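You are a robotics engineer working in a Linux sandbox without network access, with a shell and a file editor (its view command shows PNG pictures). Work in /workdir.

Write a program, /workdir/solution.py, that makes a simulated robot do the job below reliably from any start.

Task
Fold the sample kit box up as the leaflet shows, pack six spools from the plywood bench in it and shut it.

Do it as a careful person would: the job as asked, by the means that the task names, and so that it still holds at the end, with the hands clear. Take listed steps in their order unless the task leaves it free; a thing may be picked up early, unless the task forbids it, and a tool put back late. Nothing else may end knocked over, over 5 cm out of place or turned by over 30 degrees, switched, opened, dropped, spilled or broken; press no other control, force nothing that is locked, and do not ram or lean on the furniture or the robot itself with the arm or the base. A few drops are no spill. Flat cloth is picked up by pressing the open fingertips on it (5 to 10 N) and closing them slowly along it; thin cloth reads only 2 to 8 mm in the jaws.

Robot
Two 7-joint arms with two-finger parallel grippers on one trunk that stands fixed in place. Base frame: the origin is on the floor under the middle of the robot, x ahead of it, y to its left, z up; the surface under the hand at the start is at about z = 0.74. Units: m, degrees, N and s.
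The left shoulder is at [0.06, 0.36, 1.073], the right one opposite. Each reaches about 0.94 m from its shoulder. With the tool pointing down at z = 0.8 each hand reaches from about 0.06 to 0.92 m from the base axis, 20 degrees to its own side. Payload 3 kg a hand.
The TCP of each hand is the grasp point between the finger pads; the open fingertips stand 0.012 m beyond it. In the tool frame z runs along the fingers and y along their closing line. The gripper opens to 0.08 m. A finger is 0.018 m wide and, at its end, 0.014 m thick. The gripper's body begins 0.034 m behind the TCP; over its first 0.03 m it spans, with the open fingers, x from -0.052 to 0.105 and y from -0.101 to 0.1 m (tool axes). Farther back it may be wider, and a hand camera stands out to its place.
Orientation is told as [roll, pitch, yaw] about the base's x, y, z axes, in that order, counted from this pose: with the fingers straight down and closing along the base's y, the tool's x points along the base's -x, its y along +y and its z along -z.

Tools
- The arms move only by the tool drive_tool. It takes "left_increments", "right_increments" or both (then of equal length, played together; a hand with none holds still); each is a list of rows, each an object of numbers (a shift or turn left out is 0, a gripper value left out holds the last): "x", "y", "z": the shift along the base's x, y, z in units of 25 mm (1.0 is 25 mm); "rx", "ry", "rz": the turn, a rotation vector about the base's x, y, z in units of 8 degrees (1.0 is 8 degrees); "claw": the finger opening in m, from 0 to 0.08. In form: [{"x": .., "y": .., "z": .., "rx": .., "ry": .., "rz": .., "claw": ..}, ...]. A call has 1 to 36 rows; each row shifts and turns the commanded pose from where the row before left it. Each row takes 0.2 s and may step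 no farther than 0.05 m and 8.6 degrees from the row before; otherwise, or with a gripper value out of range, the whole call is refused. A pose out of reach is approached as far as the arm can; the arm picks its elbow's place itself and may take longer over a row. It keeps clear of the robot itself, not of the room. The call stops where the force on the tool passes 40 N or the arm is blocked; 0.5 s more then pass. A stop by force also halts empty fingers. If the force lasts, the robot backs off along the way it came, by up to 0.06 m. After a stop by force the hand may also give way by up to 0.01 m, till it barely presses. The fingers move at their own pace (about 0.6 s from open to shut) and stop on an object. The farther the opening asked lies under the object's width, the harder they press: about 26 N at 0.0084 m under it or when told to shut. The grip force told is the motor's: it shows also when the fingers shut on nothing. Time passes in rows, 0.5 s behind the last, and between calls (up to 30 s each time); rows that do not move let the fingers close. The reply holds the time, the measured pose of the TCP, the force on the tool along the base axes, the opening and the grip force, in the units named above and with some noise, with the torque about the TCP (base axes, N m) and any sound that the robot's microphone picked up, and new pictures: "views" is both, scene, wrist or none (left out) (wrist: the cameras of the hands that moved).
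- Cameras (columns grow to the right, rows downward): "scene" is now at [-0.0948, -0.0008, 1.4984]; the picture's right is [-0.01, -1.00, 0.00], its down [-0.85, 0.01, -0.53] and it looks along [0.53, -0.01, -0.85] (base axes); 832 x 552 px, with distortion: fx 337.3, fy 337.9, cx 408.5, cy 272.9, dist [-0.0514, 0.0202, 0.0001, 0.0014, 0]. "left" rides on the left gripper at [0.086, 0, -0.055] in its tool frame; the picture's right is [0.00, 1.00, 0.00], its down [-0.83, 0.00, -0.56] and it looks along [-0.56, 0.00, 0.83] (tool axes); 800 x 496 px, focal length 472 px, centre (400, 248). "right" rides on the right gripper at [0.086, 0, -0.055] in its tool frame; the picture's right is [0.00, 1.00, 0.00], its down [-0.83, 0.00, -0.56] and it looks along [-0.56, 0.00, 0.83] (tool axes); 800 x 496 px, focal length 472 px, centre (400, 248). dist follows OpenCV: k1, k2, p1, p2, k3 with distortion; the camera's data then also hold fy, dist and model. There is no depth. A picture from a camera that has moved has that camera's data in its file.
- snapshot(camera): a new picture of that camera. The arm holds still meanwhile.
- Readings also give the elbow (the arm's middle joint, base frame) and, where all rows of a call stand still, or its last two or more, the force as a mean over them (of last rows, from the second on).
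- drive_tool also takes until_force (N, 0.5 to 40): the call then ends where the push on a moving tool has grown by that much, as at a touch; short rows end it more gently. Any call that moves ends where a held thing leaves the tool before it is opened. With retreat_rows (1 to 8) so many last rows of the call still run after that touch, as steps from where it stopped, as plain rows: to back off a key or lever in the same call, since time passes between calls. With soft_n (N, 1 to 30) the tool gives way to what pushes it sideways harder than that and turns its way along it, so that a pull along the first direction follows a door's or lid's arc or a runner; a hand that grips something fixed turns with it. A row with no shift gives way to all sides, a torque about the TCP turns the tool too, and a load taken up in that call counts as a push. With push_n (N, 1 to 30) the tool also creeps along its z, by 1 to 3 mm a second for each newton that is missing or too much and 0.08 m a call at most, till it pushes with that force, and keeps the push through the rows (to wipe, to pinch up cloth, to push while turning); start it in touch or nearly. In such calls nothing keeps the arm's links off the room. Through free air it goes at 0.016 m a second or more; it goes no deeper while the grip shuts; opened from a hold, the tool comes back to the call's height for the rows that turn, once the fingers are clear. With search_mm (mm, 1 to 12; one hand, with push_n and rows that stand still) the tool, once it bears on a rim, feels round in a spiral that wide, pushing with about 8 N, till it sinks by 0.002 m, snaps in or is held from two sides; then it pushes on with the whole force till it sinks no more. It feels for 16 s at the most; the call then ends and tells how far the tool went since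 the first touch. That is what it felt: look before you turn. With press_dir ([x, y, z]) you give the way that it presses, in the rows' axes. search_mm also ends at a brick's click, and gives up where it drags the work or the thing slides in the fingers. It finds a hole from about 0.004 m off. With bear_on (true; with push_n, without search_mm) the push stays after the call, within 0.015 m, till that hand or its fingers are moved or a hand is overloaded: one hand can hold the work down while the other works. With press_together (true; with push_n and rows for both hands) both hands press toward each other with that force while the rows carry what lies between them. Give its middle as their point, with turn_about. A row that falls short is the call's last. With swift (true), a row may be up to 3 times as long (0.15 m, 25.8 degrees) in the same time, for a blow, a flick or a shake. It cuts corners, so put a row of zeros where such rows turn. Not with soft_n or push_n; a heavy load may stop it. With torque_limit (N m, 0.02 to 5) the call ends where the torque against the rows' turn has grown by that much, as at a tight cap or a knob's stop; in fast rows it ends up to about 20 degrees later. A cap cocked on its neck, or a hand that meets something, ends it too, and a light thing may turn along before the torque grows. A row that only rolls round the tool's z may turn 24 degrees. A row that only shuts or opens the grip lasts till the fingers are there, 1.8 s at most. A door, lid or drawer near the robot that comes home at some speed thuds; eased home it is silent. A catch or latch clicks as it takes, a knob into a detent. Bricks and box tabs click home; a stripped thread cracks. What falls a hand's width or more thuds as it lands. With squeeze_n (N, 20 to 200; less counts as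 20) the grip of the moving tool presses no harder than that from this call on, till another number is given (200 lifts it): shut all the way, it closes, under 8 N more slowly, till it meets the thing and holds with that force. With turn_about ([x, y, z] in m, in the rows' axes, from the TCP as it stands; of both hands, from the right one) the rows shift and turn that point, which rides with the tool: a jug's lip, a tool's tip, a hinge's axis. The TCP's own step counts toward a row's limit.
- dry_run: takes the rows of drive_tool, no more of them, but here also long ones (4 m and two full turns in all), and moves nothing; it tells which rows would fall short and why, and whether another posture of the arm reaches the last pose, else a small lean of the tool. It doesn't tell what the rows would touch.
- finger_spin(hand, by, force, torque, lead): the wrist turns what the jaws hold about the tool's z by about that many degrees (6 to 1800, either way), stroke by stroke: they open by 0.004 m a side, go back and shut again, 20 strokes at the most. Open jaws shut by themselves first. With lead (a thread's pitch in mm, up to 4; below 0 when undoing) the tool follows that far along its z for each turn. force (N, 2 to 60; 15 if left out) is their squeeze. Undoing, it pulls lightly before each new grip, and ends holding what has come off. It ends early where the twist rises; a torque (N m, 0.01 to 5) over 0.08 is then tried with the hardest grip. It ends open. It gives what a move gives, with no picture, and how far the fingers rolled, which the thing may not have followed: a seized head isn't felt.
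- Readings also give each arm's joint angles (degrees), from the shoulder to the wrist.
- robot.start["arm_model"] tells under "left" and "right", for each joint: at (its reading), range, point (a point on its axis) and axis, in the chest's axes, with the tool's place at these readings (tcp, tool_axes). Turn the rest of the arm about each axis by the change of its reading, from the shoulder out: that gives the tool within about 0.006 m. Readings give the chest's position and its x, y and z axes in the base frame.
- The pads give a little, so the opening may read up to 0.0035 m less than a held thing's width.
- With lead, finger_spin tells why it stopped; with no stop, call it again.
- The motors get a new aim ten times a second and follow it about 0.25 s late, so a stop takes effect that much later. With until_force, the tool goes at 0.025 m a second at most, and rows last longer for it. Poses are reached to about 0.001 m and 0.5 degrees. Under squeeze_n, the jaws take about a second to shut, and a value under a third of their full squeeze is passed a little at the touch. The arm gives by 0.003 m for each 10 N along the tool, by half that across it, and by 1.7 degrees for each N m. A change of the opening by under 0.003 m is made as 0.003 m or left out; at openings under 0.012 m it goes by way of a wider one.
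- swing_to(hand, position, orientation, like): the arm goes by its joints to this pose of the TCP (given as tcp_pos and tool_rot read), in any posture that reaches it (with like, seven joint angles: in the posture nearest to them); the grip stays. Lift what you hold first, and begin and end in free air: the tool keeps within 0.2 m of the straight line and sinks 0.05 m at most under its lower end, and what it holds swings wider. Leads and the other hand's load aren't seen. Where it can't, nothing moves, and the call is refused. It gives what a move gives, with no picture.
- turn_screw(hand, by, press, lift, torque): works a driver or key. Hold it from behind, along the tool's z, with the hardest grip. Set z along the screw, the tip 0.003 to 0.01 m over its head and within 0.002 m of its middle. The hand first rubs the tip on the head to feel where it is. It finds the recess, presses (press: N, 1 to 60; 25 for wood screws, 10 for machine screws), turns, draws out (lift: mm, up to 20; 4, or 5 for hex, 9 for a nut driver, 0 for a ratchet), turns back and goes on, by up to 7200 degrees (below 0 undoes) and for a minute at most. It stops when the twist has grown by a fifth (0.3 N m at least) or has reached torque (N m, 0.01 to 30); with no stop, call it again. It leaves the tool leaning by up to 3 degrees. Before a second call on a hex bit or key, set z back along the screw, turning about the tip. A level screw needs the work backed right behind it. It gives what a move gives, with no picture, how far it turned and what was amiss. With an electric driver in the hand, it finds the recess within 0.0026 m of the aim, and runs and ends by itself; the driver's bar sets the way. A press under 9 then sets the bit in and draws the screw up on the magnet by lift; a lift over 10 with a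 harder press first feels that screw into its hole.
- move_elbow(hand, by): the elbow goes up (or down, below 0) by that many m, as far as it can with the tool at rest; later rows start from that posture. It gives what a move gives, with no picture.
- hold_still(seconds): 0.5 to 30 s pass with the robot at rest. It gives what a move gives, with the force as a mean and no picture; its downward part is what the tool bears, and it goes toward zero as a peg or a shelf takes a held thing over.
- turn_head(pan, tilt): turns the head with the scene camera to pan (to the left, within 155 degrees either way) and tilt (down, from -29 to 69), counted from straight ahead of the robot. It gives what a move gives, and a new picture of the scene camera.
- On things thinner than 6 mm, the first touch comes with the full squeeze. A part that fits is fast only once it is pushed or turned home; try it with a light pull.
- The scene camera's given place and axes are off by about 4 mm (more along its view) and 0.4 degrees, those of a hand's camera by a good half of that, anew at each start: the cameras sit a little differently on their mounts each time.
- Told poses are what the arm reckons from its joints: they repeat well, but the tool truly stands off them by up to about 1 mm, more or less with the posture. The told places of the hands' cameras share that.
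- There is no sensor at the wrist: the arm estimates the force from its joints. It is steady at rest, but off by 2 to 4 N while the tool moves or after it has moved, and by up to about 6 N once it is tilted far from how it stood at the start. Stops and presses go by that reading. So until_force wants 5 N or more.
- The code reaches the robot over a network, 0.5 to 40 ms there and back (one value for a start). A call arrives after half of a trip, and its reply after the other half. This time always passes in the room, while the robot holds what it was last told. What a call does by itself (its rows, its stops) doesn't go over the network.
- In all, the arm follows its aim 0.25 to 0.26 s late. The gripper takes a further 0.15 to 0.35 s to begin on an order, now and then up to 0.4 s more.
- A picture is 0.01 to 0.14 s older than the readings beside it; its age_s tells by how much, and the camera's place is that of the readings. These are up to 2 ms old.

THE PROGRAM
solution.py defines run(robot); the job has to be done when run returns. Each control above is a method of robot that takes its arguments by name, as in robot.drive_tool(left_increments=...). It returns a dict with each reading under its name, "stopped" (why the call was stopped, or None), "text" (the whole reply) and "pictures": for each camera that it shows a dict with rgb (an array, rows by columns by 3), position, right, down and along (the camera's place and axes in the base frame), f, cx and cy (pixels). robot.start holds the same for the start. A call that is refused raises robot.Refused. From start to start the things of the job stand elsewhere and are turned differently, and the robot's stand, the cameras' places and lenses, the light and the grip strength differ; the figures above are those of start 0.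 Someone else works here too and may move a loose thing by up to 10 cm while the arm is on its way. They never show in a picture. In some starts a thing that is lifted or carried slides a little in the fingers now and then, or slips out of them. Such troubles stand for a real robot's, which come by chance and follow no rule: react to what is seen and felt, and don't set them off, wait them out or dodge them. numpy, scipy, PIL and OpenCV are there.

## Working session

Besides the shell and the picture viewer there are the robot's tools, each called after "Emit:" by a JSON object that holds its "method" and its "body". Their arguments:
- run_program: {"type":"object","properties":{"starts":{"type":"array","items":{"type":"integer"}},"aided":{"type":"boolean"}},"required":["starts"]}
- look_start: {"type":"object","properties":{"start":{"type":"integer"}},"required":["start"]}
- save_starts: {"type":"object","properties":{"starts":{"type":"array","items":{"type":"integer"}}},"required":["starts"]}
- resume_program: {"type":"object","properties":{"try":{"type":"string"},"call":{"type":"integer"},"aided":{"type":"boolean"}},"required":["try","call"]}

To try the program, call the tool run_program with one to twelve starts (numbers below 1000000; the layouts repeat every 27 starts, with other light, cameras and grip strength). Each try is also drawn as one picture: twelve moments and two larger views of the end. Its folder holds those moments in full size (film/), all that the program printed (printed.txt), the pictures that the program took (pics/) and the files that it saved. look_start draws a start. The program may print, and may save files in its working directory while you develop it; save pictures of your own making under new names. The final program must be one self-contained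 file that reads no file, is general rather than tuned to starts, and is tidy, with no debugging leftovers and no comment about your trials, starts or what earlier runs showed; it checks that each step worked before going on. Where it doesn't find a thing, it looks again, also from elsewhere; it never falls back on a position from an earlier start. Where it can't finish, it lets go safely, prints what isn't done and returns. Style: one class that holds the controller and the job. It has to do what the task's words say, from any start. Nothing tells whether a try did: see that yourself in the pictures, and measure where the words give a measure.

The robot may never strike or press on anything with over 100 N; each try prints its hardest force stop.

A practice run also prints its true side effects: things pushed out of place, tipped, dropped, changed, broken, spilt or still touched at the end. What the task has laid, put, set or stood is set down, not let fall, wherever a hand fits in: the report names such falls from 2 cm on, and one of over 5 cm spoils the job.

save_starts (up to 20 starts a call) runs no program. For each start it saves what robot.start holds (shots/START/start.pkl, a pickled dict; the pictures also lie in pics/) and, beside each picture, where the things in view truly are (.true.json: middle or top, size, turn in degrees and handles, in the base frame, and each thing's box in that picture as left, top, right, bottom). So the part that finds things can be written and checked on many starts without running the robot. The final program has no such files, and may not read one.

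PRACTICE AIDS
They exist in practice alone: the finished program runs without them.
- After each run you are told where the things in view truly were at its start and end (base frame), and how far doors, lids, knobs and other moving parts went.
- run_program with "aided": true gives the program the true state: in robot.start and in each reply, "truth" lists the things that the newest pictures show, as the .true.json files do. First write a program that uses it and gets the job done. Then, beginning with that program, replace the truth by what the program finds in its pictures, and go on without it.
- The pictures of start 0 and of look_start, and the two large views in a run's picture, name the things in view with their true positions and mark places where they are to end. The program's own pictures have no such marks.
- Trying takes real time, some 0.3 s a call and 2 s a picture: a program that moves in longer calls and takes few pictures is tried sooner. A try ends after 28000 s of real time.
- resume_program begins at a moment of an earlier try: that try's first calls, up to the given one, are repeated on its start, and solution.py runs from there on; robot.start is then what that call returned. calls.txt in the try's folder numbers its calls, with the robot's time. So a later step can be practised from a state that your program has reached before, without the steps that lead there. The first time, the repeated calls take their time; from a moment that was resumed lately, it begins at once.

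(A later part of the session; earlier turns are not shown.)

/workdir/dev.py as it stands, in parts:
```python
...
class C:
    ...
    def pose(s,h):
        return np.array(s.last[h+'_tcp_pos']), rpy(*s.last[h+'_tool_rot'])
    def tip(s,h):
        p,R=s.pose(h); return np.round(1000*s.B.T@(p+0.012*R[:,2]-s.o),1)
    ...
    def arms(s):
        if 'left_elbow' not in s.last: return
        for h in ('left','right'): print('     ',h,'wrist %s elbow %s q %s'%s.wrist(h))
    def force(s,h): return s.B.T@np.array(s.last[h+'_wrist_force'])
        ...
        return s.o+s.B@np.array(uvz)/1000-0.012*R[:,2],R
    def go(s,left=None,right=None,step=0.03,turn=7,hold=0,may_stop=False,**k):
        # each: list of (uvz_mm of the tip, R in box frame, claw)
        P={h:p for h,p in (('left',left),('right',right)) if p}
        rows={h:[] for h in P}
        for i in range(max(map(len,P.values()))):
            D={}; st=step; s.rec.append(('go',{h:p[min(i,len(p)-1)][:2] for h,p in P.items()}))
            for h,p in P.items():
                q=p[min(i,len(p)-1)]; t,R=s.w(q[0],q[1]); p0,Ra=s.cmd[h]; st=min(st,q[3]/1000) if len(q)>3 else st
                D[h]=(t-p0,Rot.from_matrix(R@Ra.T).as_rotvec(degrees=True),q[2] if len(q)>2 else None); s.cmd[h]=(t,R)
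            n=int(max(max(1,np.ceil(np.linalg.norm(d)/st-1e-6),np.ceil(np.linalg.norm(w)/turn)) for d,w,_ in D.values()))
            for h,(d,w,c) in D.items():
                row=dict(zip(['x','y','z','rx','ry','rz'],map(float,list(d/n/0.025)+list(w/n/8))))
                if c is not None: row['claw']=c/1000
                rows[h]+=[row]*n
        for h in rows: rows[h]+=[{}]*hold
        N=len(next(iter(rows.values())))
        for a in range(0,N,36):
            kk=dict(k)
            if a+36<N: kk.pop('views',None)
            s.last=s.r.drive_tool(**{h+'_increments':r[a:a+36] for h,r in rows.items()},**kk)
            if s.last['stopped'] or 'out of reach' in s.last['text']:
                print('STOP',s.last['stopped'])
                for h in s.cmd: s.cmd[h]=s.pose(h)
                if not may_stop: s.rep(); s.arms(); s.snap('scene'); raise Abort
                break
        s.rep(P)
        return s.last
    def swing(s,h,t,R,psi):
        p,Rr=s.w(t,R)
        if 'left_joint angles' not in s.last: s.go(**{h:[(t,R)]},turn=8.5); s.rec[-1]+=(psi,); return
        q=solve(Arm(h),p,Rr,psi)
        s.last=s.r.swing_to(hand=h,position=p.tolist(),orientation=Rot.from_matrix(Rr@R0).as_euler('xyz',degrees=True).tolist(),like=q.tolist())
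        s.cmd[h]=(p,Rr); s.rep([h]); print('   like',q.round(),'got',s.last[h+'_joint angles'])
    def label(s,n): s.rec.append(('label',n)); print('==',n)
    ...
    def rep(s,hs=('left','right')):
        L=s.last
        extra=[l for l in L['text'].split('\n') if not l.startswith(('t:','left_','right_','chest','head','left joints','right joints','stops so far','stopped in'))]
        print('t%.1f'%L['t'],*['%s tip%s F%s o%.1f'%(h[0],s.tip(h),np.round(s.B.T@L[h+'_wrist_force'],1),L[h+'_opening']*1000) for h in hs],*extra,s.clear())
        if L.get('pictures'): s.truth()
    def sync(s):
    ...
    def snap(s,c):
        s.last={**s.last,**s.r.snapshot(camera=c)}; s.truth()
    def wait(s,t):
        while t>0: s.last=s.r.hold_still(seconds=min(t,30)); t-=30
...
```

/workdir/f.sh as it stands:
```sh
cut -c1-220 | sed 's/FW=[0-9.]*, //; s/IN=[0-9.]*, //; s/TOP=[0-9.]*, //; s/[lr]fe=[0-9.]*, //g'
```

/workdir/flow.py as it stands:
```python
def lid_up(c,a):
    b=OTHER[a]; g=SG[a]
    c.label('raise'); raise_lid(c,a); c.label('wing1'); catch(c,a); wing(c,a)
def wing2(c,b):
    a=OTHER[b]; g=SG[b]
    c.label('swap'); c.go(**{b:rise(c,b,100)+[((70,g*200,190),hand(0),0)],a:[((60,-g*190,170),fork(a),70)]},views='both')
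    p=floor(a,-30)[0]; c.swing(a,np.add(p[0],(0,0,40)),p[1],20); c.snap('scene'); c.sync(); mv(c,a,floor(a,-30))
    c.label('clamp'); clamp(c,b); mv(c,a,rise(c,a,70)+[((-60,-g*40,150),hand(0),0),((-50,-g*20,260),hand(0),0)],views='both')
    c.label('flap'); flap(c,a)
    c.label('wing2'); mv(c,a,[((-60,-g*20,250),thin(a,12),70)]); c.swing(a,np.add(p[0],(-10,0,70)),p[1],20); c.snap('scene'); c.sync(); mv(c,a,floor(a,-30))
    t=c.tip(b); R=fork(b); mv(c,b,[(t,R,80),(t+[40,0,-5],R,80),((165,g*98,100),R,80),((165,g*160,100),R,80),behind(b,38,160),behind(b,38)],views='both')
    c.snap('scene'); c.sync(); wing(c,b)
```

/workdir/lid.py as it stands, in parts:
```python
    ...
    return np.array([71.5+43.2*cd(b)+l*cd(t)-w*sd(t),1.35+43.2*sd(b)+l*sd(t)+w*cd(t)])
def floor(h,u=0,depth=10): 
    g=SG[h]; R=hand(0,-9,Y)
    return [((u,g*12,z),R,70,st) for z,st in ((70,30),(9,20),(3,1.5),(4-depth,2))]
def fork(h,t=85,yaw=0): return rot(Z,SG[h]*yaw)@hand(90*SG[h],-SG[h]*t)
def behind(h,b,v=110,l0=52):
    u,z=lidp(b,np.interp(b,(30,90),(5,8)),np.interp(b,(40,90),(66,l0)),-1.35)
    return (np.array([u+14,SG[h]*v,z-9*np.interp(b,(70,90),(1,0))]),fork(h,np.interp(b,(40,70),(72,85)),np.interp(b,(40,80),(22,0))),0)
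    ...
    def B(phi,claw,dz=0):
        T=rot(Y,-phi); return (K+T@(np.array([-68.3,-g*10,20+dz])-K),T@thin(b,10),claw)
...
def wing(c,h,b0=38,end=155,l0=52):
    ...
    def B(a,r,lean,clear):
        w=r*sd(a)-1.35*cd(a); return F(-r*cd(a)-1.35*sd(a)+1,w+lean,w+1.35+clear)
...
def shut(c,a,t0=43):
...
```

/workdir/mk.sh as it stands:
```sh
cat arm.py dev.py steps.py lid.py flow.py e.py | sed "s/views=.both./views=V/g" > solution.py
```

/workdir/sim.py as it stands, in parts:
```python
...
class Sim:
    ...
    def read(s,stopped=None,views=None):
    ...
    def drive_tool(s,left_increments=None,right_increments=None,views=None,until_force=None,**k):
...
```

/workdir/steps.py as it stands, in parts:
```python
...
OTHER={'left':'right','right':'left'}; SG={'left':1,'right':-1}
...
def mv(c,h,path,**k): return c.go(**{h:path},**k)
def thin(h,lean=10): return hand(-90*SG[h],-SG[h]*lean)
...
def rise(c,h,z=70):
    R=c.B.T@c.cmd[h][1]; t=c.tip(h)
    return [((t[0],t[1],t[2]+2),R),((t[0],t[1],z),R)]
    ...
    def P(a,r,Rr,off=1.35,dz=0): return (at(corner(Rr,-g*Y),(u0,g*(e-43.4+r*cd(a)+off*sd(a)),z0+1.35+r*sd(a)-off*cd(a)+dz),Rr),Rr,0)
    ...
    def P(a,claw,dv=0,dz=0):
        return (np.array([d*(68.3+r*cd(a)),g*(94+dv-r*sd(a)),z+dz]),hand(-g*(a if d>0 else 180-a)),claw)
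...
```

Emit:
{"method": "resume_program", "body": {"try": "032_start0", "call": 104, "aided": true}}

```text
start 0: the program ran to its end; ended at 304 s after 15 calls; force stops 0; side effects: kit box lid is still touched; kit box flap is still touched; kit box left dust is still touched; picture: runs/034_start0/film.png
truly, at the start (base frame, m): sample kit box middle [0.395, -0.022, 0.741], turned -84.0 degrees; spool middle [0.489, 0.175, 0.752], turned -54.0 degrees; sample kit box inside top [0.397, -0.022, 0.743], turned -84.0 degrees; spool middle [0.514, -0.206, 0.752], turned 40.0 degrees; spool middle [0.347, -0.218, 0.752], turned -11.0 degrees; spool middle [0.319, 0.225, 0.752], turned -96.0 degrees; spool middle [0.241, 0.185, 0.752], turned -72.0 degrees; spool middle [0.353, -0.297, 0.752], turned 38.0 degrees; sample kit box left lid wing middle [0.568, 0.102, 0.741], turned to 0.0 degrees (shut 90.0, open 0.0); sample kit box left back ear middle [0.476, 0.102, 0.741], turned to 0.0 degrees (shut 90.0, open 0.0); sample kit box right lid wing middle [0.589, -0.109, 0.741], turned to 0.0 degrees (shut 90.0, open 0.0); sample kit box right back ear middle [0.499, -0.128, 0.741], turned to 0.0 degrees (shut 90.0, open 0.0); sample kit box left side middle [0.383, 0.093, 0.741], turned to 0.0 degrees (shut 90.0, open 0.0); sample kit box lid middle [0.576, -0.004, 0.741], turned to 0.0 degrees (shut 90.0, open 0.0); sample kit box back wall middle [0.488, -0.013, 0.741], turned to -0.0 degrees (shut 90.0, open 0.0); sample kit box right side middle [0.407, -0.137, 0.741], turned to 0.0 degrees (shut 90.0, open 0.0)
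truly, at the end (base frame, m): sample kit box middle [0.398, -0.017, 0.742], turned -82.0 degrees; spool middle [0.489, 0.175, 0.752], turned -54.0 degrees; sample kit box inside top [0.4, -0.016, 0.743], turned -82.0 degrees; spool middle [0.514, -0.206, 0.752], turned 40.0 degrees; spool middle [0.347, -0.218, 0.752], turned -11.0 degrees; spool middle [0.319, 0.225, 0.752], turned -96.0 degrees; spool middle [0.241, 0.185, 0.752], turned -72.0 degrees; spool middle [0.353, -0.297, 0.752], turned 38.0 degrees; sample kit box left lid wing middle [0.462, 0.098, 0.853], turned to 0.0 degrees (shut 90.0, open 0.0); sample kit box lid flap middle [0.473, -0.007, 0.9], turned to 167.3 degrees (shut 90.0, open 0.0); sample kit box lid middle [0.476, -0.006, 0.851], turned to 9.1 degrees (shut 90.0, open 0.0); sample kit box left back ear middle [0.457, 0.061, 0.763], turned to 89.0 degrees (shut 90.0, open 0.0); sample kit box left side middle [0.386, 0.076, 0.763], turned to 90.5 degrees (shut 90.0, open 0.0); sample kit box back wall middle [0.473, -0.007, 0.763], turned to 80.7 degrees (shut 90.0, open 0.0); sample kit box right lid wing middle [0.472, -0.098, 0.854], turned to 85.3 degrees (shut 90.0, open 0.0); sample kit box right back ear middle [0.476, -0.077, 0.763], turned to 88.8 degrees (shut 90.0, open 0.0)
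truly, parts that move: sample kit box left lid wing turns from 90 (shut) to 0 (open) degrees: 0 at the start, -0.3 to 5.6 on the way, 0 at the end; sample kit box left back ear turns from 90 (shut) to 0 (open) degrees: 0 at the start, 0 to 89.1 on the way, 89 at the end; sample kit box right lid wing turns from 90 (shut) to 0 (open) degrees: 0 at the start, 0 to 85.3 on the way, 85.3 at the end; sample kit box right back ear turns from 90 (shut) to 0 (open) degrees: 0 at the start, 0 to 88.9 on the way, 88.8 at the end; sample kit box left side turns from 90 (shut) to 0 (open) degrees: 0 at the start, 0 to 90.5 on the way, 90.5 at the end; sample kit box lid turns from 90 (shut) to 0 (open) degrees: 0 at the start, 0 to 9.2 on the way, 9.1 at the end; sample kit box back wall turns from 90 (shut) to 0 (open) degrees: -0 at the start, -0 to 82.5 on the way, 80.7 at the end; sample kit box right side turns from 90 (shut) to 0 (open) degrees: 0 at the start, 0 to 89.3 on the way, 89.3 at the end
1 109 hand/l7
   like [-29.  21.  70. 147. -57.  30.  82.] got [-26.8, 18.9, 68.1, 147.5, -54.4, 27.6, 80.3]
    BOX [0.398, -0.017, 0.741] -82.0 t0, BW=42.7, FW=89.3, IN=89.5, TOP=89.6, lbe=86.5, ls=90.5, rbe=85.5, rs=89.3
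t279.2 r tip[-30.  -12.3   4. ] F[-2.1 -6.  29. ] o69.8 120 hand/l7
== clamp
t282.9 l tip[150.8 164.8 134.8] F[ 4.9 -0.3  3.3] o0.0 213 hand/l7
   like [-31.  31.  30. 136.  87.  71.  18.] got [-30.6, 30.4, 28.9, 135.7, 86.9, 71.0, 17.4]
t284.4 l tip[151.1  90.9  84.9] F[ 4.7 -0.8  3.4] o79.7 152 hand/l7
    BOX [0.398, -0.017, 0.741] -82.0 t0, FW=89.3, IN=89.5, TOP=89.6, lbe=86.5, ls=90.5, rs=89.3
t288.3 l tip[ 78.8  85.  151. ] F[5.3 0.9 3.4] o2.6 113 hand/l7
    BOX [0.398, -0.017, 0.741] -82.0 t0, BW=82.4, FLAP=-1.3, FW=89.3, IN=89.5, LID=7.1, TOP=89.5, rs=89.3
t291.1 r tip[-50.2 -20.2 260. ] F[-0.3  0.2 -0.2] o0.0 190 cam/l7
    BOX [0.399, -0.017, 0.742] -82.0 t0, BW=82.4, FLAP=-1.3, LID=7.2, TOP=89.5, lbe=89.1, ls=90.5, rlw=85.3
== flap
t294.3 r tip[104.1  64.1 249.8] F[-0.4  0.7 -0.6] o0.0 107 cam/l7
   like [-26.  31.  73. 117. -26.  49. -38.] got [-24.9, 29.6, 72.2, 117.0, -24.8, 48.4, -38.8]
t295.3 r tip[104.2  64.1 204.7] F[-0.8  0.2 -0.9] o0.0 76 cam/l7
    BOX [0.399, -0.017, 0.742] -82.0 t0, BW=82.5, FLAP=-1.3, LID=7.2, TOP=89.5, ls=90.5, rbe=88.9, rlw=85.3
t297.4 r tip[ 82.9  64.5 199.8] F[2.5 0.4 5.4] o19.2 70 cam/l7
    BOX [0.391, -0.012, 0.742] -87.0 t0, BW=82.4, FLAP=37.5, LID=8.3, TOP=89.5, llw=4.5, ls=90.5, rbe=88.9, rlw=85.3
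t299.1 r tip[ 80.   64.6 183.1] F[3.  3.4 3.8] o39.0 62 cam/l7
    BOX [0.389, -0.011, 0.741] -88.0 t0, BW=81.8, FLAP=83.0, LID=8.5, TOP=89.5, llw=5.6, ls=90.5, rbe=88.9, rlw=85.3
t301.5 r tip[ 70.8  64.4 164.4] F[-1.   0.2  3.9] o22.1 54 cam/l7
    BOX [0.395, -0.015, 0.741] -84.0 t0, BW=80.7, FLAP=130.9, LID=9.2, TOP=89.5, llw=2.0, ls=90.5, rbe=88.8, rlw=85.3
STOP stopped in row 10 (right hand): the held thing left the tool; the commanded pose is now the measured one
t304.4 l tip[ 79.3  85.  151.2] F[ 4.4 -0.8  3.5] o2.6 r tip[ 77.1  64.3 155.6] F[ 0.1  0.5 -0.7] o8.0 52 cam/l7
    BOX [0.398, -0.017, 0.742] -82.0 t0, BW=80.7, FLAP=167.3, LID=9.1, TOP=89.5, ls=90.5, rbe=88.8, rlw=85.3
      left wrist [ 62. 295. 257.] elbow [-87. 433. 593.] q [-26.  25.  38. 145. 102.  67.  12.]
      right wrist [ 28. -54. 354.] elbow [-164. -315.  576.] q [-17.  33.  61. 124. -32.  36. -34.]
    BOX [0.398, -0.017, 0.742] -82.0 t0, BW=80.7, FLAP=167.3, LID=9.1, lbe=89.0, ls=90.5, rbe=88.8, rlw=85.3
abort
```

```bash
cd /workdir && tail -3 runs/034_start0/calls.txt && python3 - <<'EOF'
s=open('dev.py').read()
old=s[s.index("        rows={h:[] for h in P}\n"):s.index("    def swing(")]
new='''        rows={h:[] for h in P}; way=[]
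        for i in range(max(map(len,P.values()))):
            D={}; st=step; s.rec.append(('go',{h:p[min(i,len(p)-1)][:2] for h,p in P.items()}))
            for h,p in P.items():
                q=p[min(i,len(p)-1)]; t,R=s.w(q[0],q[1]); p0,Ra=s.cmd[h]; st=min(st,q[3]/1000) if len(q)>3 else st
                D[h]=(t-p0,Rot.from_matrix(R@Ra.T).as_rotvec(degrees=True),q[2] if len(q)>2 else None); s.cmd[h]=(t,R)
            n=int(max(max(1,np.ceil(np.linalg.norm(d)/st-1e-6),np.ceil(np.linalg.norm(w)/turn)) for d,w,_ in D.values()))
            for h,(d,w,c) in D.items():
                row=dict(zip(['x','y','z','rx','ry','rz'],map(float,list(d/n/0.025)+list(w/n/8))))
                if c is not None: row['claw']=c/1000
                rows[h]+=[row]*n
            way+=[i]*n
        for h in rows: rows[h]+=[{}]*hold
        way+=[way[-1]]*hold; N=len(way)
        for a in range(0,N,36):
            kk=dict(k)
            if a+36<N: kk.pop('views',None)
            s.last=s.r.drive_tool(**{h+'_increments':r[a:a+36] for h,r in rows.items()},**kk)
            if s.last['stopped'] or 'out of reach' in s.last['text']:
                print('STOP',s.last['stopped']); old=dict(s.cmd)
                for h in s.cmd: s.cmd[h]=s.pose(h)
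                if 'left the tool' in s.last['stopped'] and tries:
                    i=way[a+int(s.last['stopped'].split('row ')[1].split()[0])-1]; s.rep()
                    Q={h:P[h][min(i,len(P[h])-1):] if h in P else [(1000*s.B.T@(old[h][0]+0.012*old[h][1][:,2]-s.o),s.B.T@old[h][1],None,3)] for h in old}
                    return s.go(**Q,step=step,turn=turn,hold=hold,tries=tries-1,**k)
                if not may_stop: s.rep(); s.arms(); s.snap('scene'); raise Abort
                break
        s.rep(P)
        return s.last
'''
s=s.replace(old,new).replace("may_stop=False,**k","may_stop=False,tries=2,**k")
open('dev.py','w').write(s)
s=open('flow.py').read()
s=s.replace("    c.label('wing2');","    wing2b(c,b)\ndef wing2b(c,b):\n    a=OTHER[b]; g=SG[b]; p=floor(a,-30)[0]\n    c.label('wing2');")
open('flow.py','w').write(s)
EOF
cat > e.py <<'EOF'
V='wrist'
def run(robot):
    c=C(robot,(0.398,-0.017),8)
    try:
        c.wait(8); p=c.tip('right'); R=thin('right',12)
        mv(c,'right',[(p+[-15,0,5],R,50),(p+[-25,0,8],R,80),(p+[-25,0,8],R,80),(p+[-25,0,50],R,80)],views='both')
        wing2b(c,'left')
        c.label('shut'); c.go(right=rise(c,'right',90),left=[((100,200,220),fork('left'),0)]); c.snap('scene'); c.sync(); shut(c,'left')
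    except Abort: print('abort')
EOF
sh mk.sh
```

```text
117 301.5 s drive_tool
118 304.4 s drive_tool
119 304.4 s snapshot
```

Emit:
{"method": "resume_program", "body": {"try": "034_start0", "call": 119, "aided": true}}

```text
start 0: the program ran to its end; ended at 327 s after 8 calls; force stops 1, the hardest at 40 N; side effects: kit box is still touched; picture: runs/035_start0/film.png
truly, at the start (base frame, m): sample kit box middle [0.395, -0.022, 0.741], turned -84.0 degrees; spool middle [0.489, 0.175, 0.752], turned -54.0 degrees; sample kit box inside top [0.397, -0.022, 0.743], turned -84.0 degrees; spool middle [0.514, -0.206, 0.752], turned 40.0 degrees; spool middle [0.347, -0.218, 0.752], turned -11.0 degrees; spool middle [0.319, 0.225, 0.752], turned -96.0 degrees; spool middle [0.241, 0.185, 0.752], turned -72.0 degrees; spool middle [0.353, -0.297, 0.752], turned 38.0 degrees; sample kit box left lid wing middle [0.568, 0.102, 0.741], turned to 0.0 degrees (shut 90.0, open 0.0); sample kit box left back ear middle [0.476, 0.102, 0.741], turned to 0.0 degrees (shut 90.0, open 0.0); sample kit box right lid wing middle [0.589, -0.109, 0.741], turned to 0.0 degrees (shut 90.0, open 0.0); sample kit box right back ear middle [0.499, -0.128, 0.741], turned to 0.0 degrees (shut 90.0, open 0.0); sample kit box left side middle [0.383, 0.093, 0.741], turned to 0.0 degrees (shut 90.0, open 0.0); sample kit box lid middle [0.576, -0.004, 0.741], turned to 0.0 degrees (shut 90.0, open 0.0); sample kit box back wall middle [0.488, -0.013, 0.741], turned to -0.0 degrees (shut 90.0, open 0.0); sample kit box right side middle [0.407, -0.137, 0.741], turned to 0.0 degrees (shut 90.0, open 0.0)
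truly, at the end (base frame, m): sample kit box middle [0.396, -0.015, 0.741], turned -84.0 degrees; spool middle [0.489, 0.175, 0.752], turned -54.0 degrees; spool middle [0.514, -0.206, 0.752], turned 40.0 degrees; spool middle [0.347, -0.218, 0.752], turned -11.0 degrees; spool middle [0.319, 0.225, 0.752], turned -96.0 degrees; spool middle [0.241, 0.185, 0.752], turned -72.0 degrees; spool middle [0.353, -0.297, 0.752], turned 38.0 degrees; sample kit box left lid wing middle [0.534, 0.106, 0.822], turned to 1.2 degrees (shut 90.0, open 0.0); sample kit box front wall middle [0.325, -0.023, 0.763], turned to 89.3 degrees (shut 90.0, open 0.0); sample kit box wall top middle [0.328, -0.022, 0.785], turned to 89.5 degrees (shut 90.0, open 0.0); sample kit box right side middle [0.406, -0.109, 0.763], turned to 89.2 degrees (shut 90.0, open 0.0); sample kit box left side middle [0.386, 0.078, 0.763], turned to 90.5 degrees (shut 90.0, open 0.0); sample kit box right back ear middle [0.473, -0.077, 0.763], turned to 85.5 degrees (shut 90.0, open 0.0); sample kit box left back ear middle [0.458, 0.061, 0.763], turned to 86.7 degrees (shut 90.0, open 0.0); sample kit box back wall middle [0.483, -0.006, 0.757], turned to 45.4 degrees (shut 90.0, open 0.0); sample kit box lid middle [0.544, 0.0, 0.82], turned to 0.6 degrees (shut 90.0, open 0.0)
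truly, parts that move: sample kit box left lid wing turns from 90 (shut) to 0 (open) degrees: 0 at the start, -0.3 to 5.6 on the way, 1.2 at the end; sample kit box left back ear turns from 90 (shut) to 0 (open) degrees: 0 at the start, 0 to 89.1 on the way, 86.7 at the end; sample kit box right lid wing turns from 90 (shut) to 0 (open) degrees: 0 at the start, 0 to 85.3 on the way, 85.3 at the end; sample kit box right back ear turns from 90 (shut) to 0 (open) degrees: 0 at the start, 0 to 88.9 on the way, 85.5 at the end; sample kit box left side turns from 90 (shut) to 0 (open) degrees: 0 at the start, 0 to 90.5 on the way, 90.5 at the end; sample kit box lid turns from 90 (shut) to 0 (open) degrees: 0 at the start, 0 to 9.2 on the way, 0.6 at the end; sample kit box back wall turns from 90 (shut) to 0 (open) degrees: -0 at the start, -0 to 82.5 on the way, 45.4 at the end; sample kit box right side turns from 90 (shut) to 0 (open) degrees: 0 at the start, 0 to 89.3 on the way, 89.2 at the end
t314.4 r tip[ 52.4  64.2 205.6] F[-0.3  0.1 -1.9] o80.0 78 cam/l7
    BOX [0.393, -0.013, 0.741] -85.0 t0, BW=81.7, FLAP=98.9, LID=7.9, TOP=89.5, lbe=89.0, llw=3.2, ls=90.5, rlw=85.3
== wing2
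t316.0 r tip[-60.4 -19.7 250.2] F[ 0.2  1.2 -0.2] o70.1 208 cam/l7
t319.3 r tip[-40.2 -12.  140.1] F[-0.7  0.6 -1.2] o70.1 134 l7/hand
   like [-44.  20.  87. 149. -52.  33.  79.] got [-44.1, 18.2, 87.4, 149.5, -49.5, 31.5, 77.5]
    BOX [0.396, -0.015, 0.742] -84.0 t0, FLAP=98.8, FW=89.3, IN=89.5, LID=7.5, TOP=89.5, llw=1.9, ls=90.5, rs=89.2
t323.0 r tip[-29.9 -11.7   3.9] F[-2.6 -6.1 29.6] o70.1 110 hand/l7
STOP stopped in row 15 (right hand): the force on the tool passed its limit at 40 N (the readings are from after the stop); the commanded pose is now the measured one
t326.8 l tip[167.8 115.5  63.5] F[ 4.2 -1.   1.8] o0.0 r tip[-30.  -12.2   4.6] F[ 0.4 -0.6  0.2] o70.1 138 hand/l7
    BOX [0.396, -0.015, 0.742] -84.0 t0, FW=89.3, IN=89.5, TOP=89.5, lbe=86.7, llw=1.2, ls=90.5, rbe=85.5, rs=89.2
      left wrist [ 96. 282. 215.] elbow [-51. 426. 549.] q [-20.  36.  32. 134. 121.  49.   3.]
      right wrist [-42. -98. 224.] elbow [-127. -297.  551.] q [ -5.  36.  43. 139. -83.  28. 104.]
    BOX [0.396, -0.015, 0.741] -84.0 t0, BW=45.4, FW=89.3, IN=89.5, TOP=89.5, lbe=86.7, llw=1.2, ls=90.5, rbe=85.5, rs=89.2
abort
```

```bash
cd /workdir && ls runs/035_start0/pics | tail; cat runs/035_start0/calls.txt | tail -9; python3 - <<'EOF'
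import cv2,glob,numpy as np
F=sorted(glob.glob('runs/035_start0/pics/*.png'))[-3:]+sorted(glob.glob('runs/035_start0/film/*.png'))[-3:]
I=[cv2.resize(cv2.imread(f),(660,430)) for f in F]; print(F)
cv2.imwrite('tmp/a.png',np.vstack([np.hstack(I[:3]),np.hstack(I[3:])]))
EOF
```

```text
159_scene.json
159_scene.png
161_right.json
161_right.png
164_scene.json
164_scene.png
166_left.json
166_left.png
167_scene.json
167_scene.png
119 304.4 s snapshot
120 312.9 s hold_still
121 314.4 s drive_tool
122 316.0 s drive_tool
123 319.3 s swing_to
124 319.3 s snapshot
125 323.0 s drive_tool
126 326.8 s drive_tool
127 326.8 s snapshot
['runs/035_start0/pics/164_scene.png', 'runs/035_start0/pics/166_left.png', 'runs/035_start0/pics/167_scene.png', 'runs/035_start0/film/09_327s.png', 'runs/035_start0/film/10_327s.png', 'runs/035_start0/film/11_327s.png']
```

View /workdir/tmp/a.png

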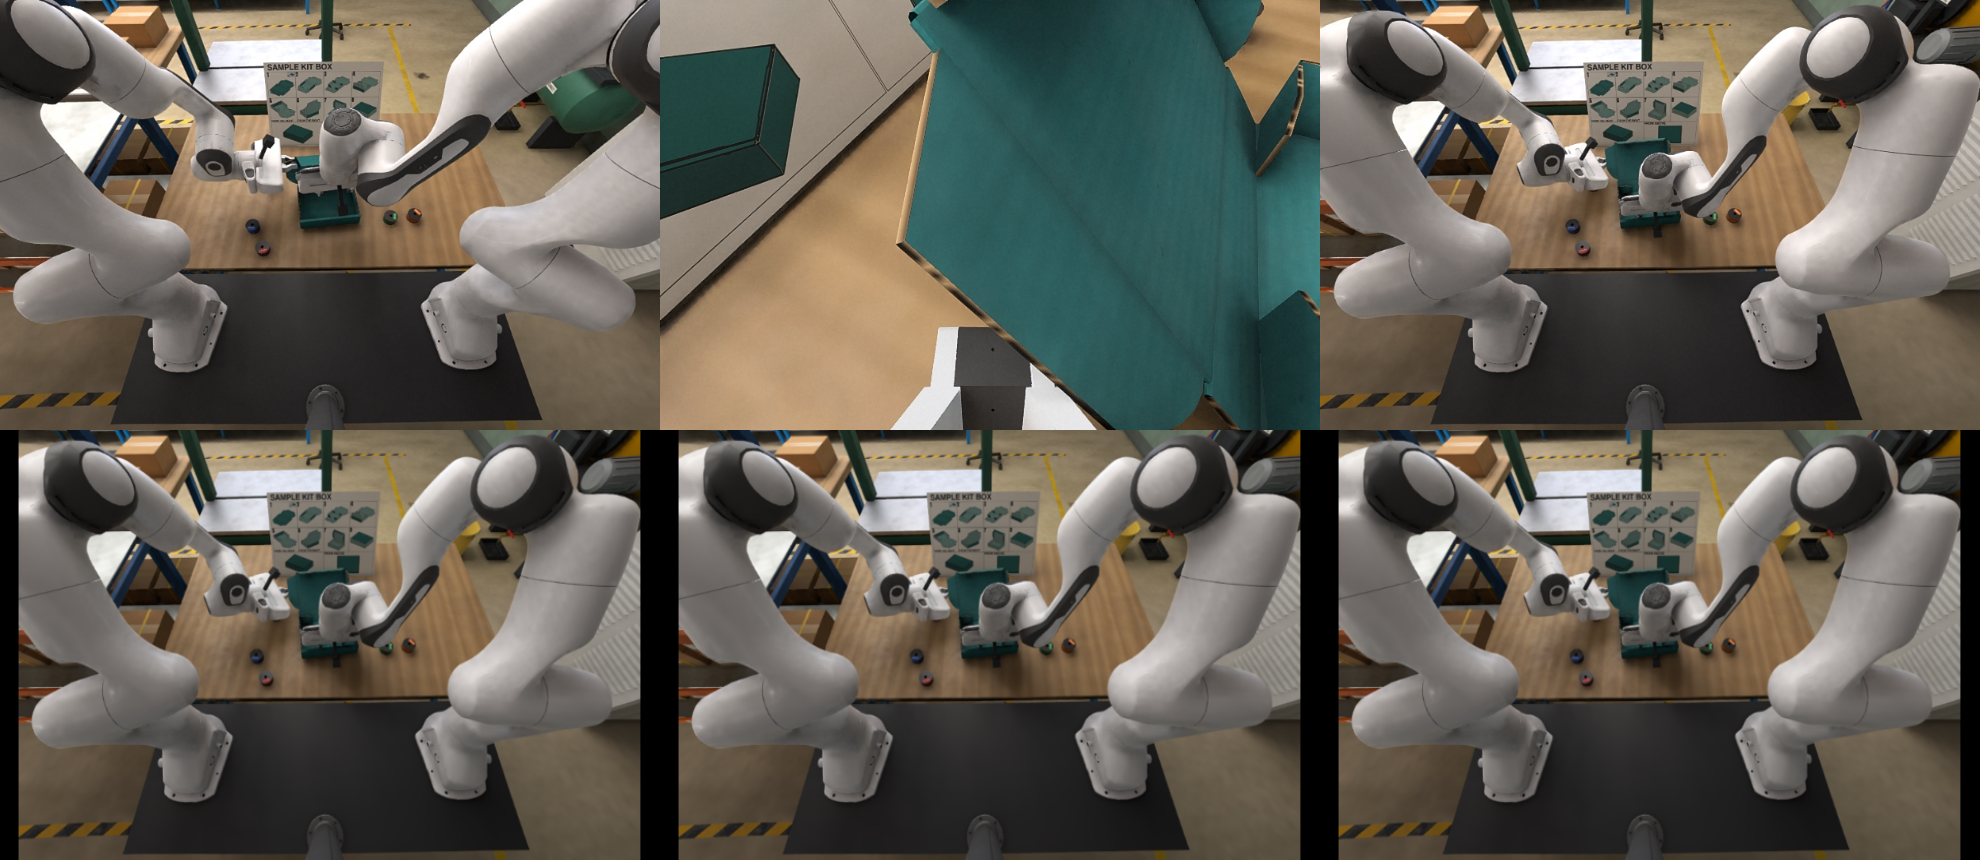

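```bash
cd /workdir && python3 - <<'EOF'
s=open('dev.py').read()
s=s.replace("for h in hs],*extra","for h in hs],*['(%s F%s)'%(h[0],np.round(s.B.T@L[h+'_wrist_force'])) for h in ('left','right') if h not in hs and np.linalg.norm(L[h+'_wrist_force'])>8],*extra")
open('dev.py','w').write(s)
s=open('lid.py').read().replace("def floor(h,u=0,depth=10)","def floor(h,u=0,depth=8)")
open('lid.py','w').write(s)
EOF
cat > e.py <<'EOF'
V='wrist'
def run(robot):
    c=C(robot,(0.396,-0.015),6)
    try:
        c.go(right=floor('right',-30)[2:],left=[behind('left',38)]); c.snap('scene'); wing(c,'left')
        c.label('shut'); c.go(right=rise(c,'right',90),left=[((100,200,220),fork('left'),0)]); c.snap('scene'); c.sync(); shut(c,'left')
    except Abort: print('abort')
EOF
sh mk.sh
```

```text
(no output)
```

Emit:
{"method": "resume_program", "body": {"try": "035_start0", "call": 127, "aided": true}}

```text
start 0: the program ran to its end; ended at 383 s after 24 calls; force stops 1, the hardest at 40 N; side effects: kit box lid is still touched; picture: runs/036_start0/film.png
truly, at the start (base frame, m): sample kit box middle [0.395, -0.022, 0.741], turned -84.0 degrees; spool middle [0.489, 0.175, 0.752], turned -54.0 degrees; sample kit box inside top [0.397, -0.022, 0.743], turned -84.0 degrees; spool middle [0.514, -0.206, 0.752], turned 40.0 degrees; spool middle [0.347, -0.218, 0.752], turned -11.0 degrees; spool middle [0.319, 0.225, 0.752], turned -96.0 degrees; spool middle [0.241, 0.185, 0.752], turned -72.0 degrees; spool middle [0.353, -0.297, 0.752], turned 38.0 degrees; sample kit box left lid wing middle [0.568, 0.102, 0.741], turned to 0.0 degrees (shut 90.0, open 0.0); sample kit box left back ear middle [0.476, 0.102, 0.741], turned to 0.0 degrees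 (shut 90.0, open 0.0); sample kit box right lid wing middle [0.589, -0.109, 0.741], turned to 0.0 degrees (shut 90.0, open 0.0); sample kit box right back ear middle [0.499, -0.128, 0.741], turned to 0.0 degrees (shut 90.0, open 0.0); sample kit box left side middle [0.383, 0.093, 0.741], turned to 0.0 degrees (shut 90.0, open 0.0); sample kit box lid middle [0.576, -0.004, 0.741], turned to 0.0 degrees (shut 90.0, open 0.0); sample kit box back wall middle [0.488, -0.013, 0.741], turned to -0.0 degrees (shut 90.0, open 0.0); sample kit box right side middle [0.407, -0.137, 0.741], turned to 0.0 degrees (shut 90.0, open 0.0)
truly, at the end (base frame, m): sample kit box middle [0.384, -0.021, 0.741], turned -78.0 degrees; spool middle [0.514, -0.206, 0.752], turned 40.0 degrees; spool middle [0.347, -0.218, 0.752], turned -11.0 degrees; spool middle [0.319, 0.225, 0.752], turned -96.0 degrees; spool middle [0.241, 0.185, 0.752], turned -72.0 degrees; spool middle [0.353, -0.297, 0.752], turned 38.0 degrees; sample kit box lid flap middle [0.327, -0.033, 0.78], turned to 98.2 degrees (shut 90.0, open 0.0); sample kit box wall top middle [0.317, -0.036, 0.785], turned to 89.7 degrees (shut 90.0, open 0.0); sample kit box lid middle [0.39, -0.02, 0.791], turned to 86.6 degrees (shut 90.0, open 0.0); sample kit box inner wall middle [0.321, -0.035, 0.763], turned to 89.4 degrees (shut 90.0, open 0.0); sample kit box front wall middle [0.314, -0.036, 0.763], turned to 89.3 degrees (shut 90.0, open 0.0); sample kit box left front ear middle [0.303, 0.03, 0.763], turned to 89.5 degrees (shut 90.0, open 0.0); sample kit box left lid wing middle [0.367, 0.068, 0.775], turned to 87.7 degrees (shut 90.0, open 0.0); sample kit box left side middle [0.364, 0.071, 0.763], turned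 to 90.4 degrees (shut 90.0, open 0.0); sample kit box right front ear middle [0.331, -0.101, 0.763], turned to 89.5 degrees (shut 90.0, open 0.0); sample kit box back wall middle [0.455, -0.006, 0.763], turned to 88.1 degrees (shut 90.0, open 0.0)
truly, parts that move: sample kit box left lid wing turns from 90 (shut) to 0 (open) degrees: 0 at the start, 0 to 149.3 on the way, 87.7 at the end; sample kit box left back ear turns from 90 (shut) to 0 (open) degrees: 0 at the start, 0 to 90 on the way, 86.7 at the end; sample kit box right lid wing turns from 90 (shut) to 0 (open) degrees: 0 at the start, 0 to 85.3 on the way, 85.2 at the end; sample kit box right back ear turns from 90 (shut) to 0 (open) degrees: 0 at the start, 0 to 88.8 on the way, 85.5 at the end; sample kit box left side turns from 90 (shut) to 0 (open) degrees: 0 at the start, 0 to 90.5 on the way, 90.4 at the end; sample kit box lid turns from 90 (shut) to 0 (open) degrees: 0 at the start, 0 to 91.1 on the way, 86.6 at the end; sample kit box back wall turns from 90 (shut) to 0 (open) degrees: -0 at the start, -0 to 90.6 on the way, 88.1 at the end; sample kit box right side turns from 90 (shut) to 0 (open) degrees: 0 at the start, 0 to 89.2 on the way, 89.2 at the end
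023, 0.741] -80.0 t0, BW=77.9, FLAP=98.7, FW=89.3, LID=9.0, TOP=89.5, lbe=88.8, llw=149.3, ls=90.4, rlw=85.2, rs=89.2
t349.6 l tip[ 75.8 134.7  97.1] F[ 5.6 -2.3  3. ] o80.0 (r F[-0. -3. 28.]) 157 l7/hand
    BOX [0.39, -0.023, 0.741] -80.0 t0, BW=45.5, FW=89.3, IN=89.6, TOP=89.5, lbe=86.7, llw=86.1, ls=90.4, rbe=85.5, rs=89.2
== shut
t351.7 l tip[100.5 199.7 219.8] F[ 4.4 -1.1  2.5] o0.0 r tip[-27.8 -12.2  89.4] F[ 0.4 -0.3 -0.9] o70.1 228 hand/l7
    BOX [0.39, -0.023, 0.741] -80.0 t0, BW=45.4, FW=89.3, IN=89.6, TOP=89.5, lbe=86.7, ls=90.4, rbe=85.5, rs=89.2
t355.9 r tip[-72.9 -82.8 109.8] F[-2.1 -0.5  0.7] o70.1 405 l7/cam
   like [-61.  20.  79. 161.  81.  38.  20.] got [-60.6, 19.2, 78.9, 161.0, 81.7, 39.1, 19.9]
t359.3 l tip[170.  110.4 270.6] F[0.4 0.8 0.5] o0.0 276 hand/cap
   like [-62.  24.  92. 126. -25.  54. -36.] got [-61.5, 23.6, 91.7, 125.9, -24.6, 54.3, -36.1]
t361.1 l tip[230.3  30.1 175.8] F[1.  1.2 0.5] o0.0 240 hand/cap
t363.9 l tip[229.9  30.2 107.1] F[2.4 1.  1.1] o0.0 r tip[-73.6 -82.9  53. ] F[-1.4  1.3 36.3] o0.0 235 hand/cap
    BOX [0.39, -0.023, 0.742] -80.0 t0, FLAP=99.9, FW=89.4, IN=89.6, LID=5.2, TOP=89.5, llw=86.1, rs=89.2
t367.6 l tip[ 44.   30.4 157.4] F[3.5 1.2 1.1] o0.0 (r F[-4. -1. 32.]) 154 l7/cam
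    BOX [0.389, -0.023, 0.742] -80.0 t0, BW=90.6, FLAP=98.8, FW=90.6, IN=89.4, LID=19.5, TOP=89.6, llw=86.1, rs=89.2
t369.3 l tip[  5.1  30.7 135.9] F[3.3 1.6 1.6] o0.0 (r F[-3.  1. 31.]) 124 l7/cam
    BOX [0.389, -0.023, 0.742] -80.0 t0, FLAP=98.7, FW=90.6, IN=89.4, LID=40.8, TOP=89.6, llw=86.1, ls=90.4, rs=89.2
t371.3 l tip[-28.8  30.3  91.6] F[2.4 2.1 2.6] o0.0 (r F[-3.  1. 31.]) 91 l7/cam
    BOX [0.388, -0.022, 0.742] -79.0 t0, FLAP=98.5, FW=90.6, IN=89.4, LID=67.5, TOP=89.6, lfe=90.1, llw=88.1, rs=89.2
t373.9 r tip[ -60.6 -189.8  129.4] F[-0.8  0.4  1.1] o0.0 182 l7/cam
    BOX [0.387, -0.022, 0.741] -79.0 t0, FLAP=98.4, FW=89.3, IN=89.4, LID=67.1, TOP=89.7, lfe=89.5, llw=88.0, ls=90.4
t375.9 l tip[-37.4  30.4  63.5] F[1.2 0.5 2.9] o0.0 184 l7/cam
    BOX [0.385, -0.021, 0.741] -78.0 t0, FLAP=98.3, FW=89.3, IN=89.4, LID=81.4, TOP=89.7, lfe=89.5, llw=87.8, ls=90.4
t377.8 l tip[-39.4  30.1  44.1] F[1.3 1.  3.7] o0.0 185 l7/cam
    BOX [0.385, -0.022, 0.741] -78.0 t0, FLAP=98.2, FW=89.3, IN=89.4, LID=91.1, TOP=89.7, lfe=89.5, llw=87.6, ls=90.4
t382.9 l tip[-39.6  30.8  58.2] F[1.3 1.  0.1] o0.0 185 l7/cam
    BOX [0.384, -0.021, 0.741] -78.0 t0, FLAP=98.2, FW=89.3, IN=89.4, LID=86.6, TOP=89.7, lfe=89.5, llw=87.7, ls=90.4
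```

```bash
cd /workdir && head -16 runs/036_start0/printed.txt | sh f.sh; tail -12 runs/036_start0/calls.txt
```

```text
t328.9 l tip[169.4 110.4  63.1] F[4.5 1.2 2.8] o0.0 r tip[-29.4 -11.6   4. ] F[-2.  -5.6 27.7] o69.8 134 hand/l7
    BOX [0.397, -0.016, 0.741] -85.0 t0, BW=47.6, lbe=86.9, llw=1.2, ls=90.4, rs=89.2
t331.5 l tip[ 80.6 110.8  95.5] F[8.5 1.3 2. ] o0.0 (r F[-1. -5. 27.]) 138 hand/l7
    BOX [0.397, -0.015, 0.741] -85.0 t0, BW=90.6, LID=7.4, lbe=90.0, llw=3.3, ls=90.4, rs=89.2
t335.2 l tip[65.9 96.3 96.1] F[5.4 4.7 3.7] o40.0 (r F[-4. -5. 27.]) 120 l7/hand
    BOX [0.396, -0.014, 0.741] -84.0 t0, BW=88.9, LID=15.3, lbe=89.5, llw=78.7, ls=90.4, rs=89.2
t337.5 l tip[62.7 77.8 96. ] F[6.3 7.7 3.6] o22.4 (r F[-2. -5. 27.]) 102 hand/l7
    BOX [0.397, -0.015, 0.741] -85.0 t0, LID=8.5, lbe=89.3, llw=123.5, ls=90.4, rs=89.2
STOP stopped in row 5 (left hand): the held thing left the tool; the commanded pose is now the measured one
t339.2 l tip[67.7 74.2 95.8] F[5.9 0.8 3.5] o13.1 r tip[-29.4 -11.3   4.6] F[-0.7 -1.4  3. ] o69.8 99 hand/l7
    BOX [0.389, -0.023, 0.742] -80.0 t0, BW=76.4, LID=9.1, lbe=88.7, llw=144.9, ls=90.4, rs=89.2
t341.3 l tip[67.  70.7 96.5] F[6.9 4.4 3.9] o12.5 r tip[-28.7 -11.8   4.1] F[-0.5 -2.6 27.6] o69.8 96 hand/l7
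    BOX [0.39, -0.023, 0.741] -80.0 t0, BW=77.9, FLAP=98.7, LID=9.0, lbe=88.8, llw=149.3, ls=90.4, rs=89.2
    BOX [0.39, -0.023, 0.741] -80.0 t0, BW=77.9, FLAP=98.7, LID=9.0, lbe=88.8, llw=149.3, ls=90.4, rlw=85.2, rs=89.2
t349.6 l tip[ 75.8 134.7  97.1] F[ 5.6 -2.3  3. ] o80.0 (r F[-0. -3. 28.]) 157 l7/hand
    BOX [0.39, -0.023, 0.741] -80.0 t0, BW=45.5, lbe=86.7, llw=86.1, ls=90.4, rbe=85.5, rs=89.2
140 355.9 s swing_to
141 359.3 s swing_to
142 361.1 s drive_tool
143 363.9 s drive_tool
144 367.6 s drive_tool
145 369.3 s drive_tool
146 371.3 s drive_tool
147 373.9 s drive_tool
148 375.9 s drive_tool
149 377.8 s drive_tool
150 381.4 s hold_still
151 382.9 s drive_tool
```

View /workdir/runs/036_start0/film.png

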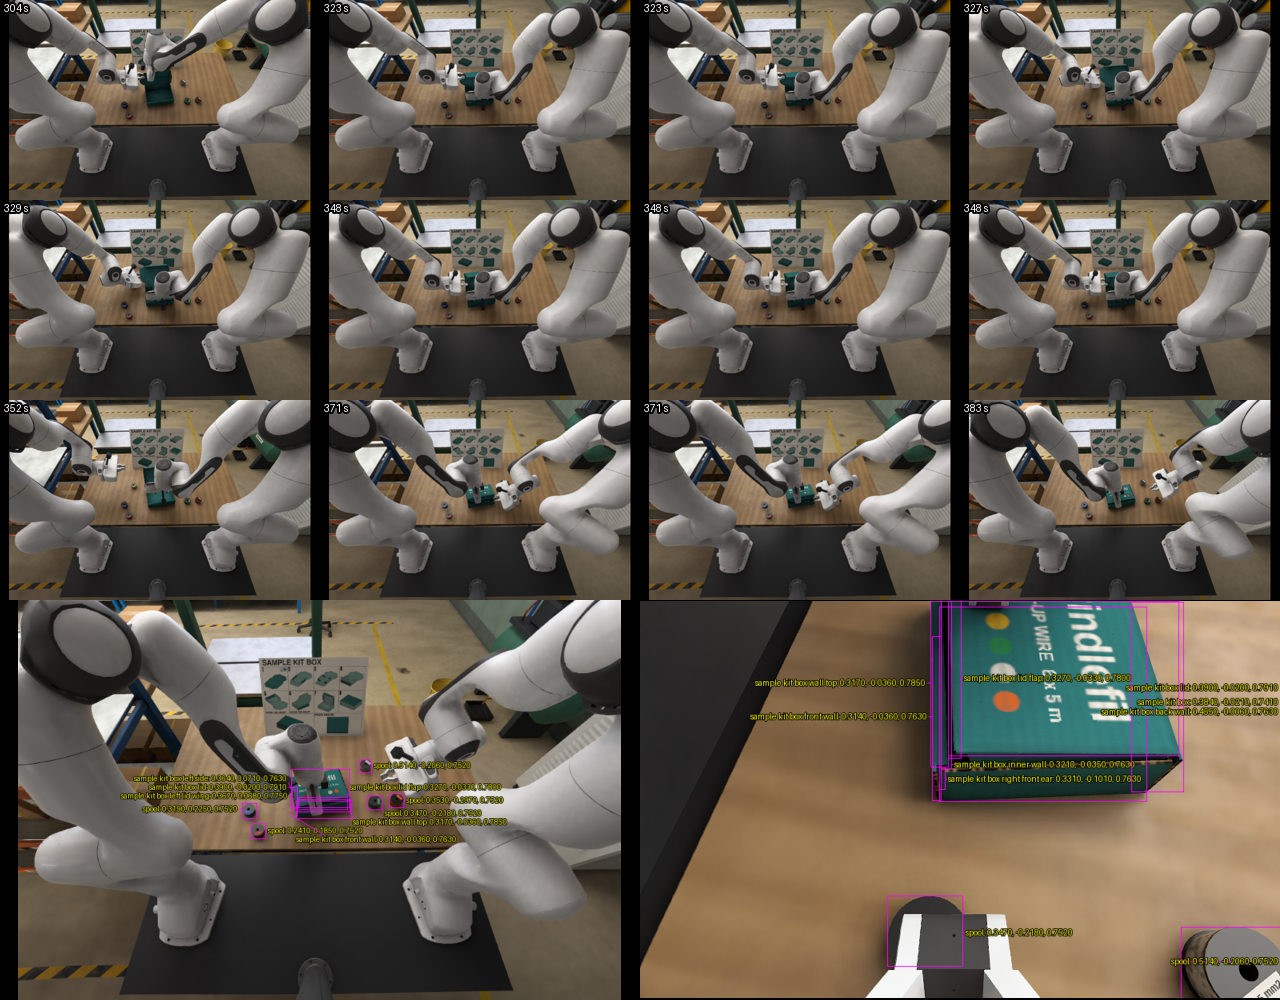

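```bash
cd /workdir && cat > e.py <<'EOF'
V='wrist'
def run(robot):
    c=C(robot,(0.39,-0.023),10); R=thin('left',5); c.go(right=[((-60,-190,130),fork('right',58),0)],views='wrist')
    def T():
        c.snap('right')
    try:
        for z in (42,40,38,35):
            mv(c,'left',[((-39.4,30,z),R,0)],step=0.002,hold=2); T()
            if c.force('left')[2]>15: break
        c.wait(5)
        for z in (46,50,58,70,90,120): mv(c,'left',[((-39.4,30,z),R,0)],step=0.005); T()
        c.wait(2); c.snap('scene')
    except Abort: print('abort')
EOF
sh mk.sh
```

```text
(no output)
```

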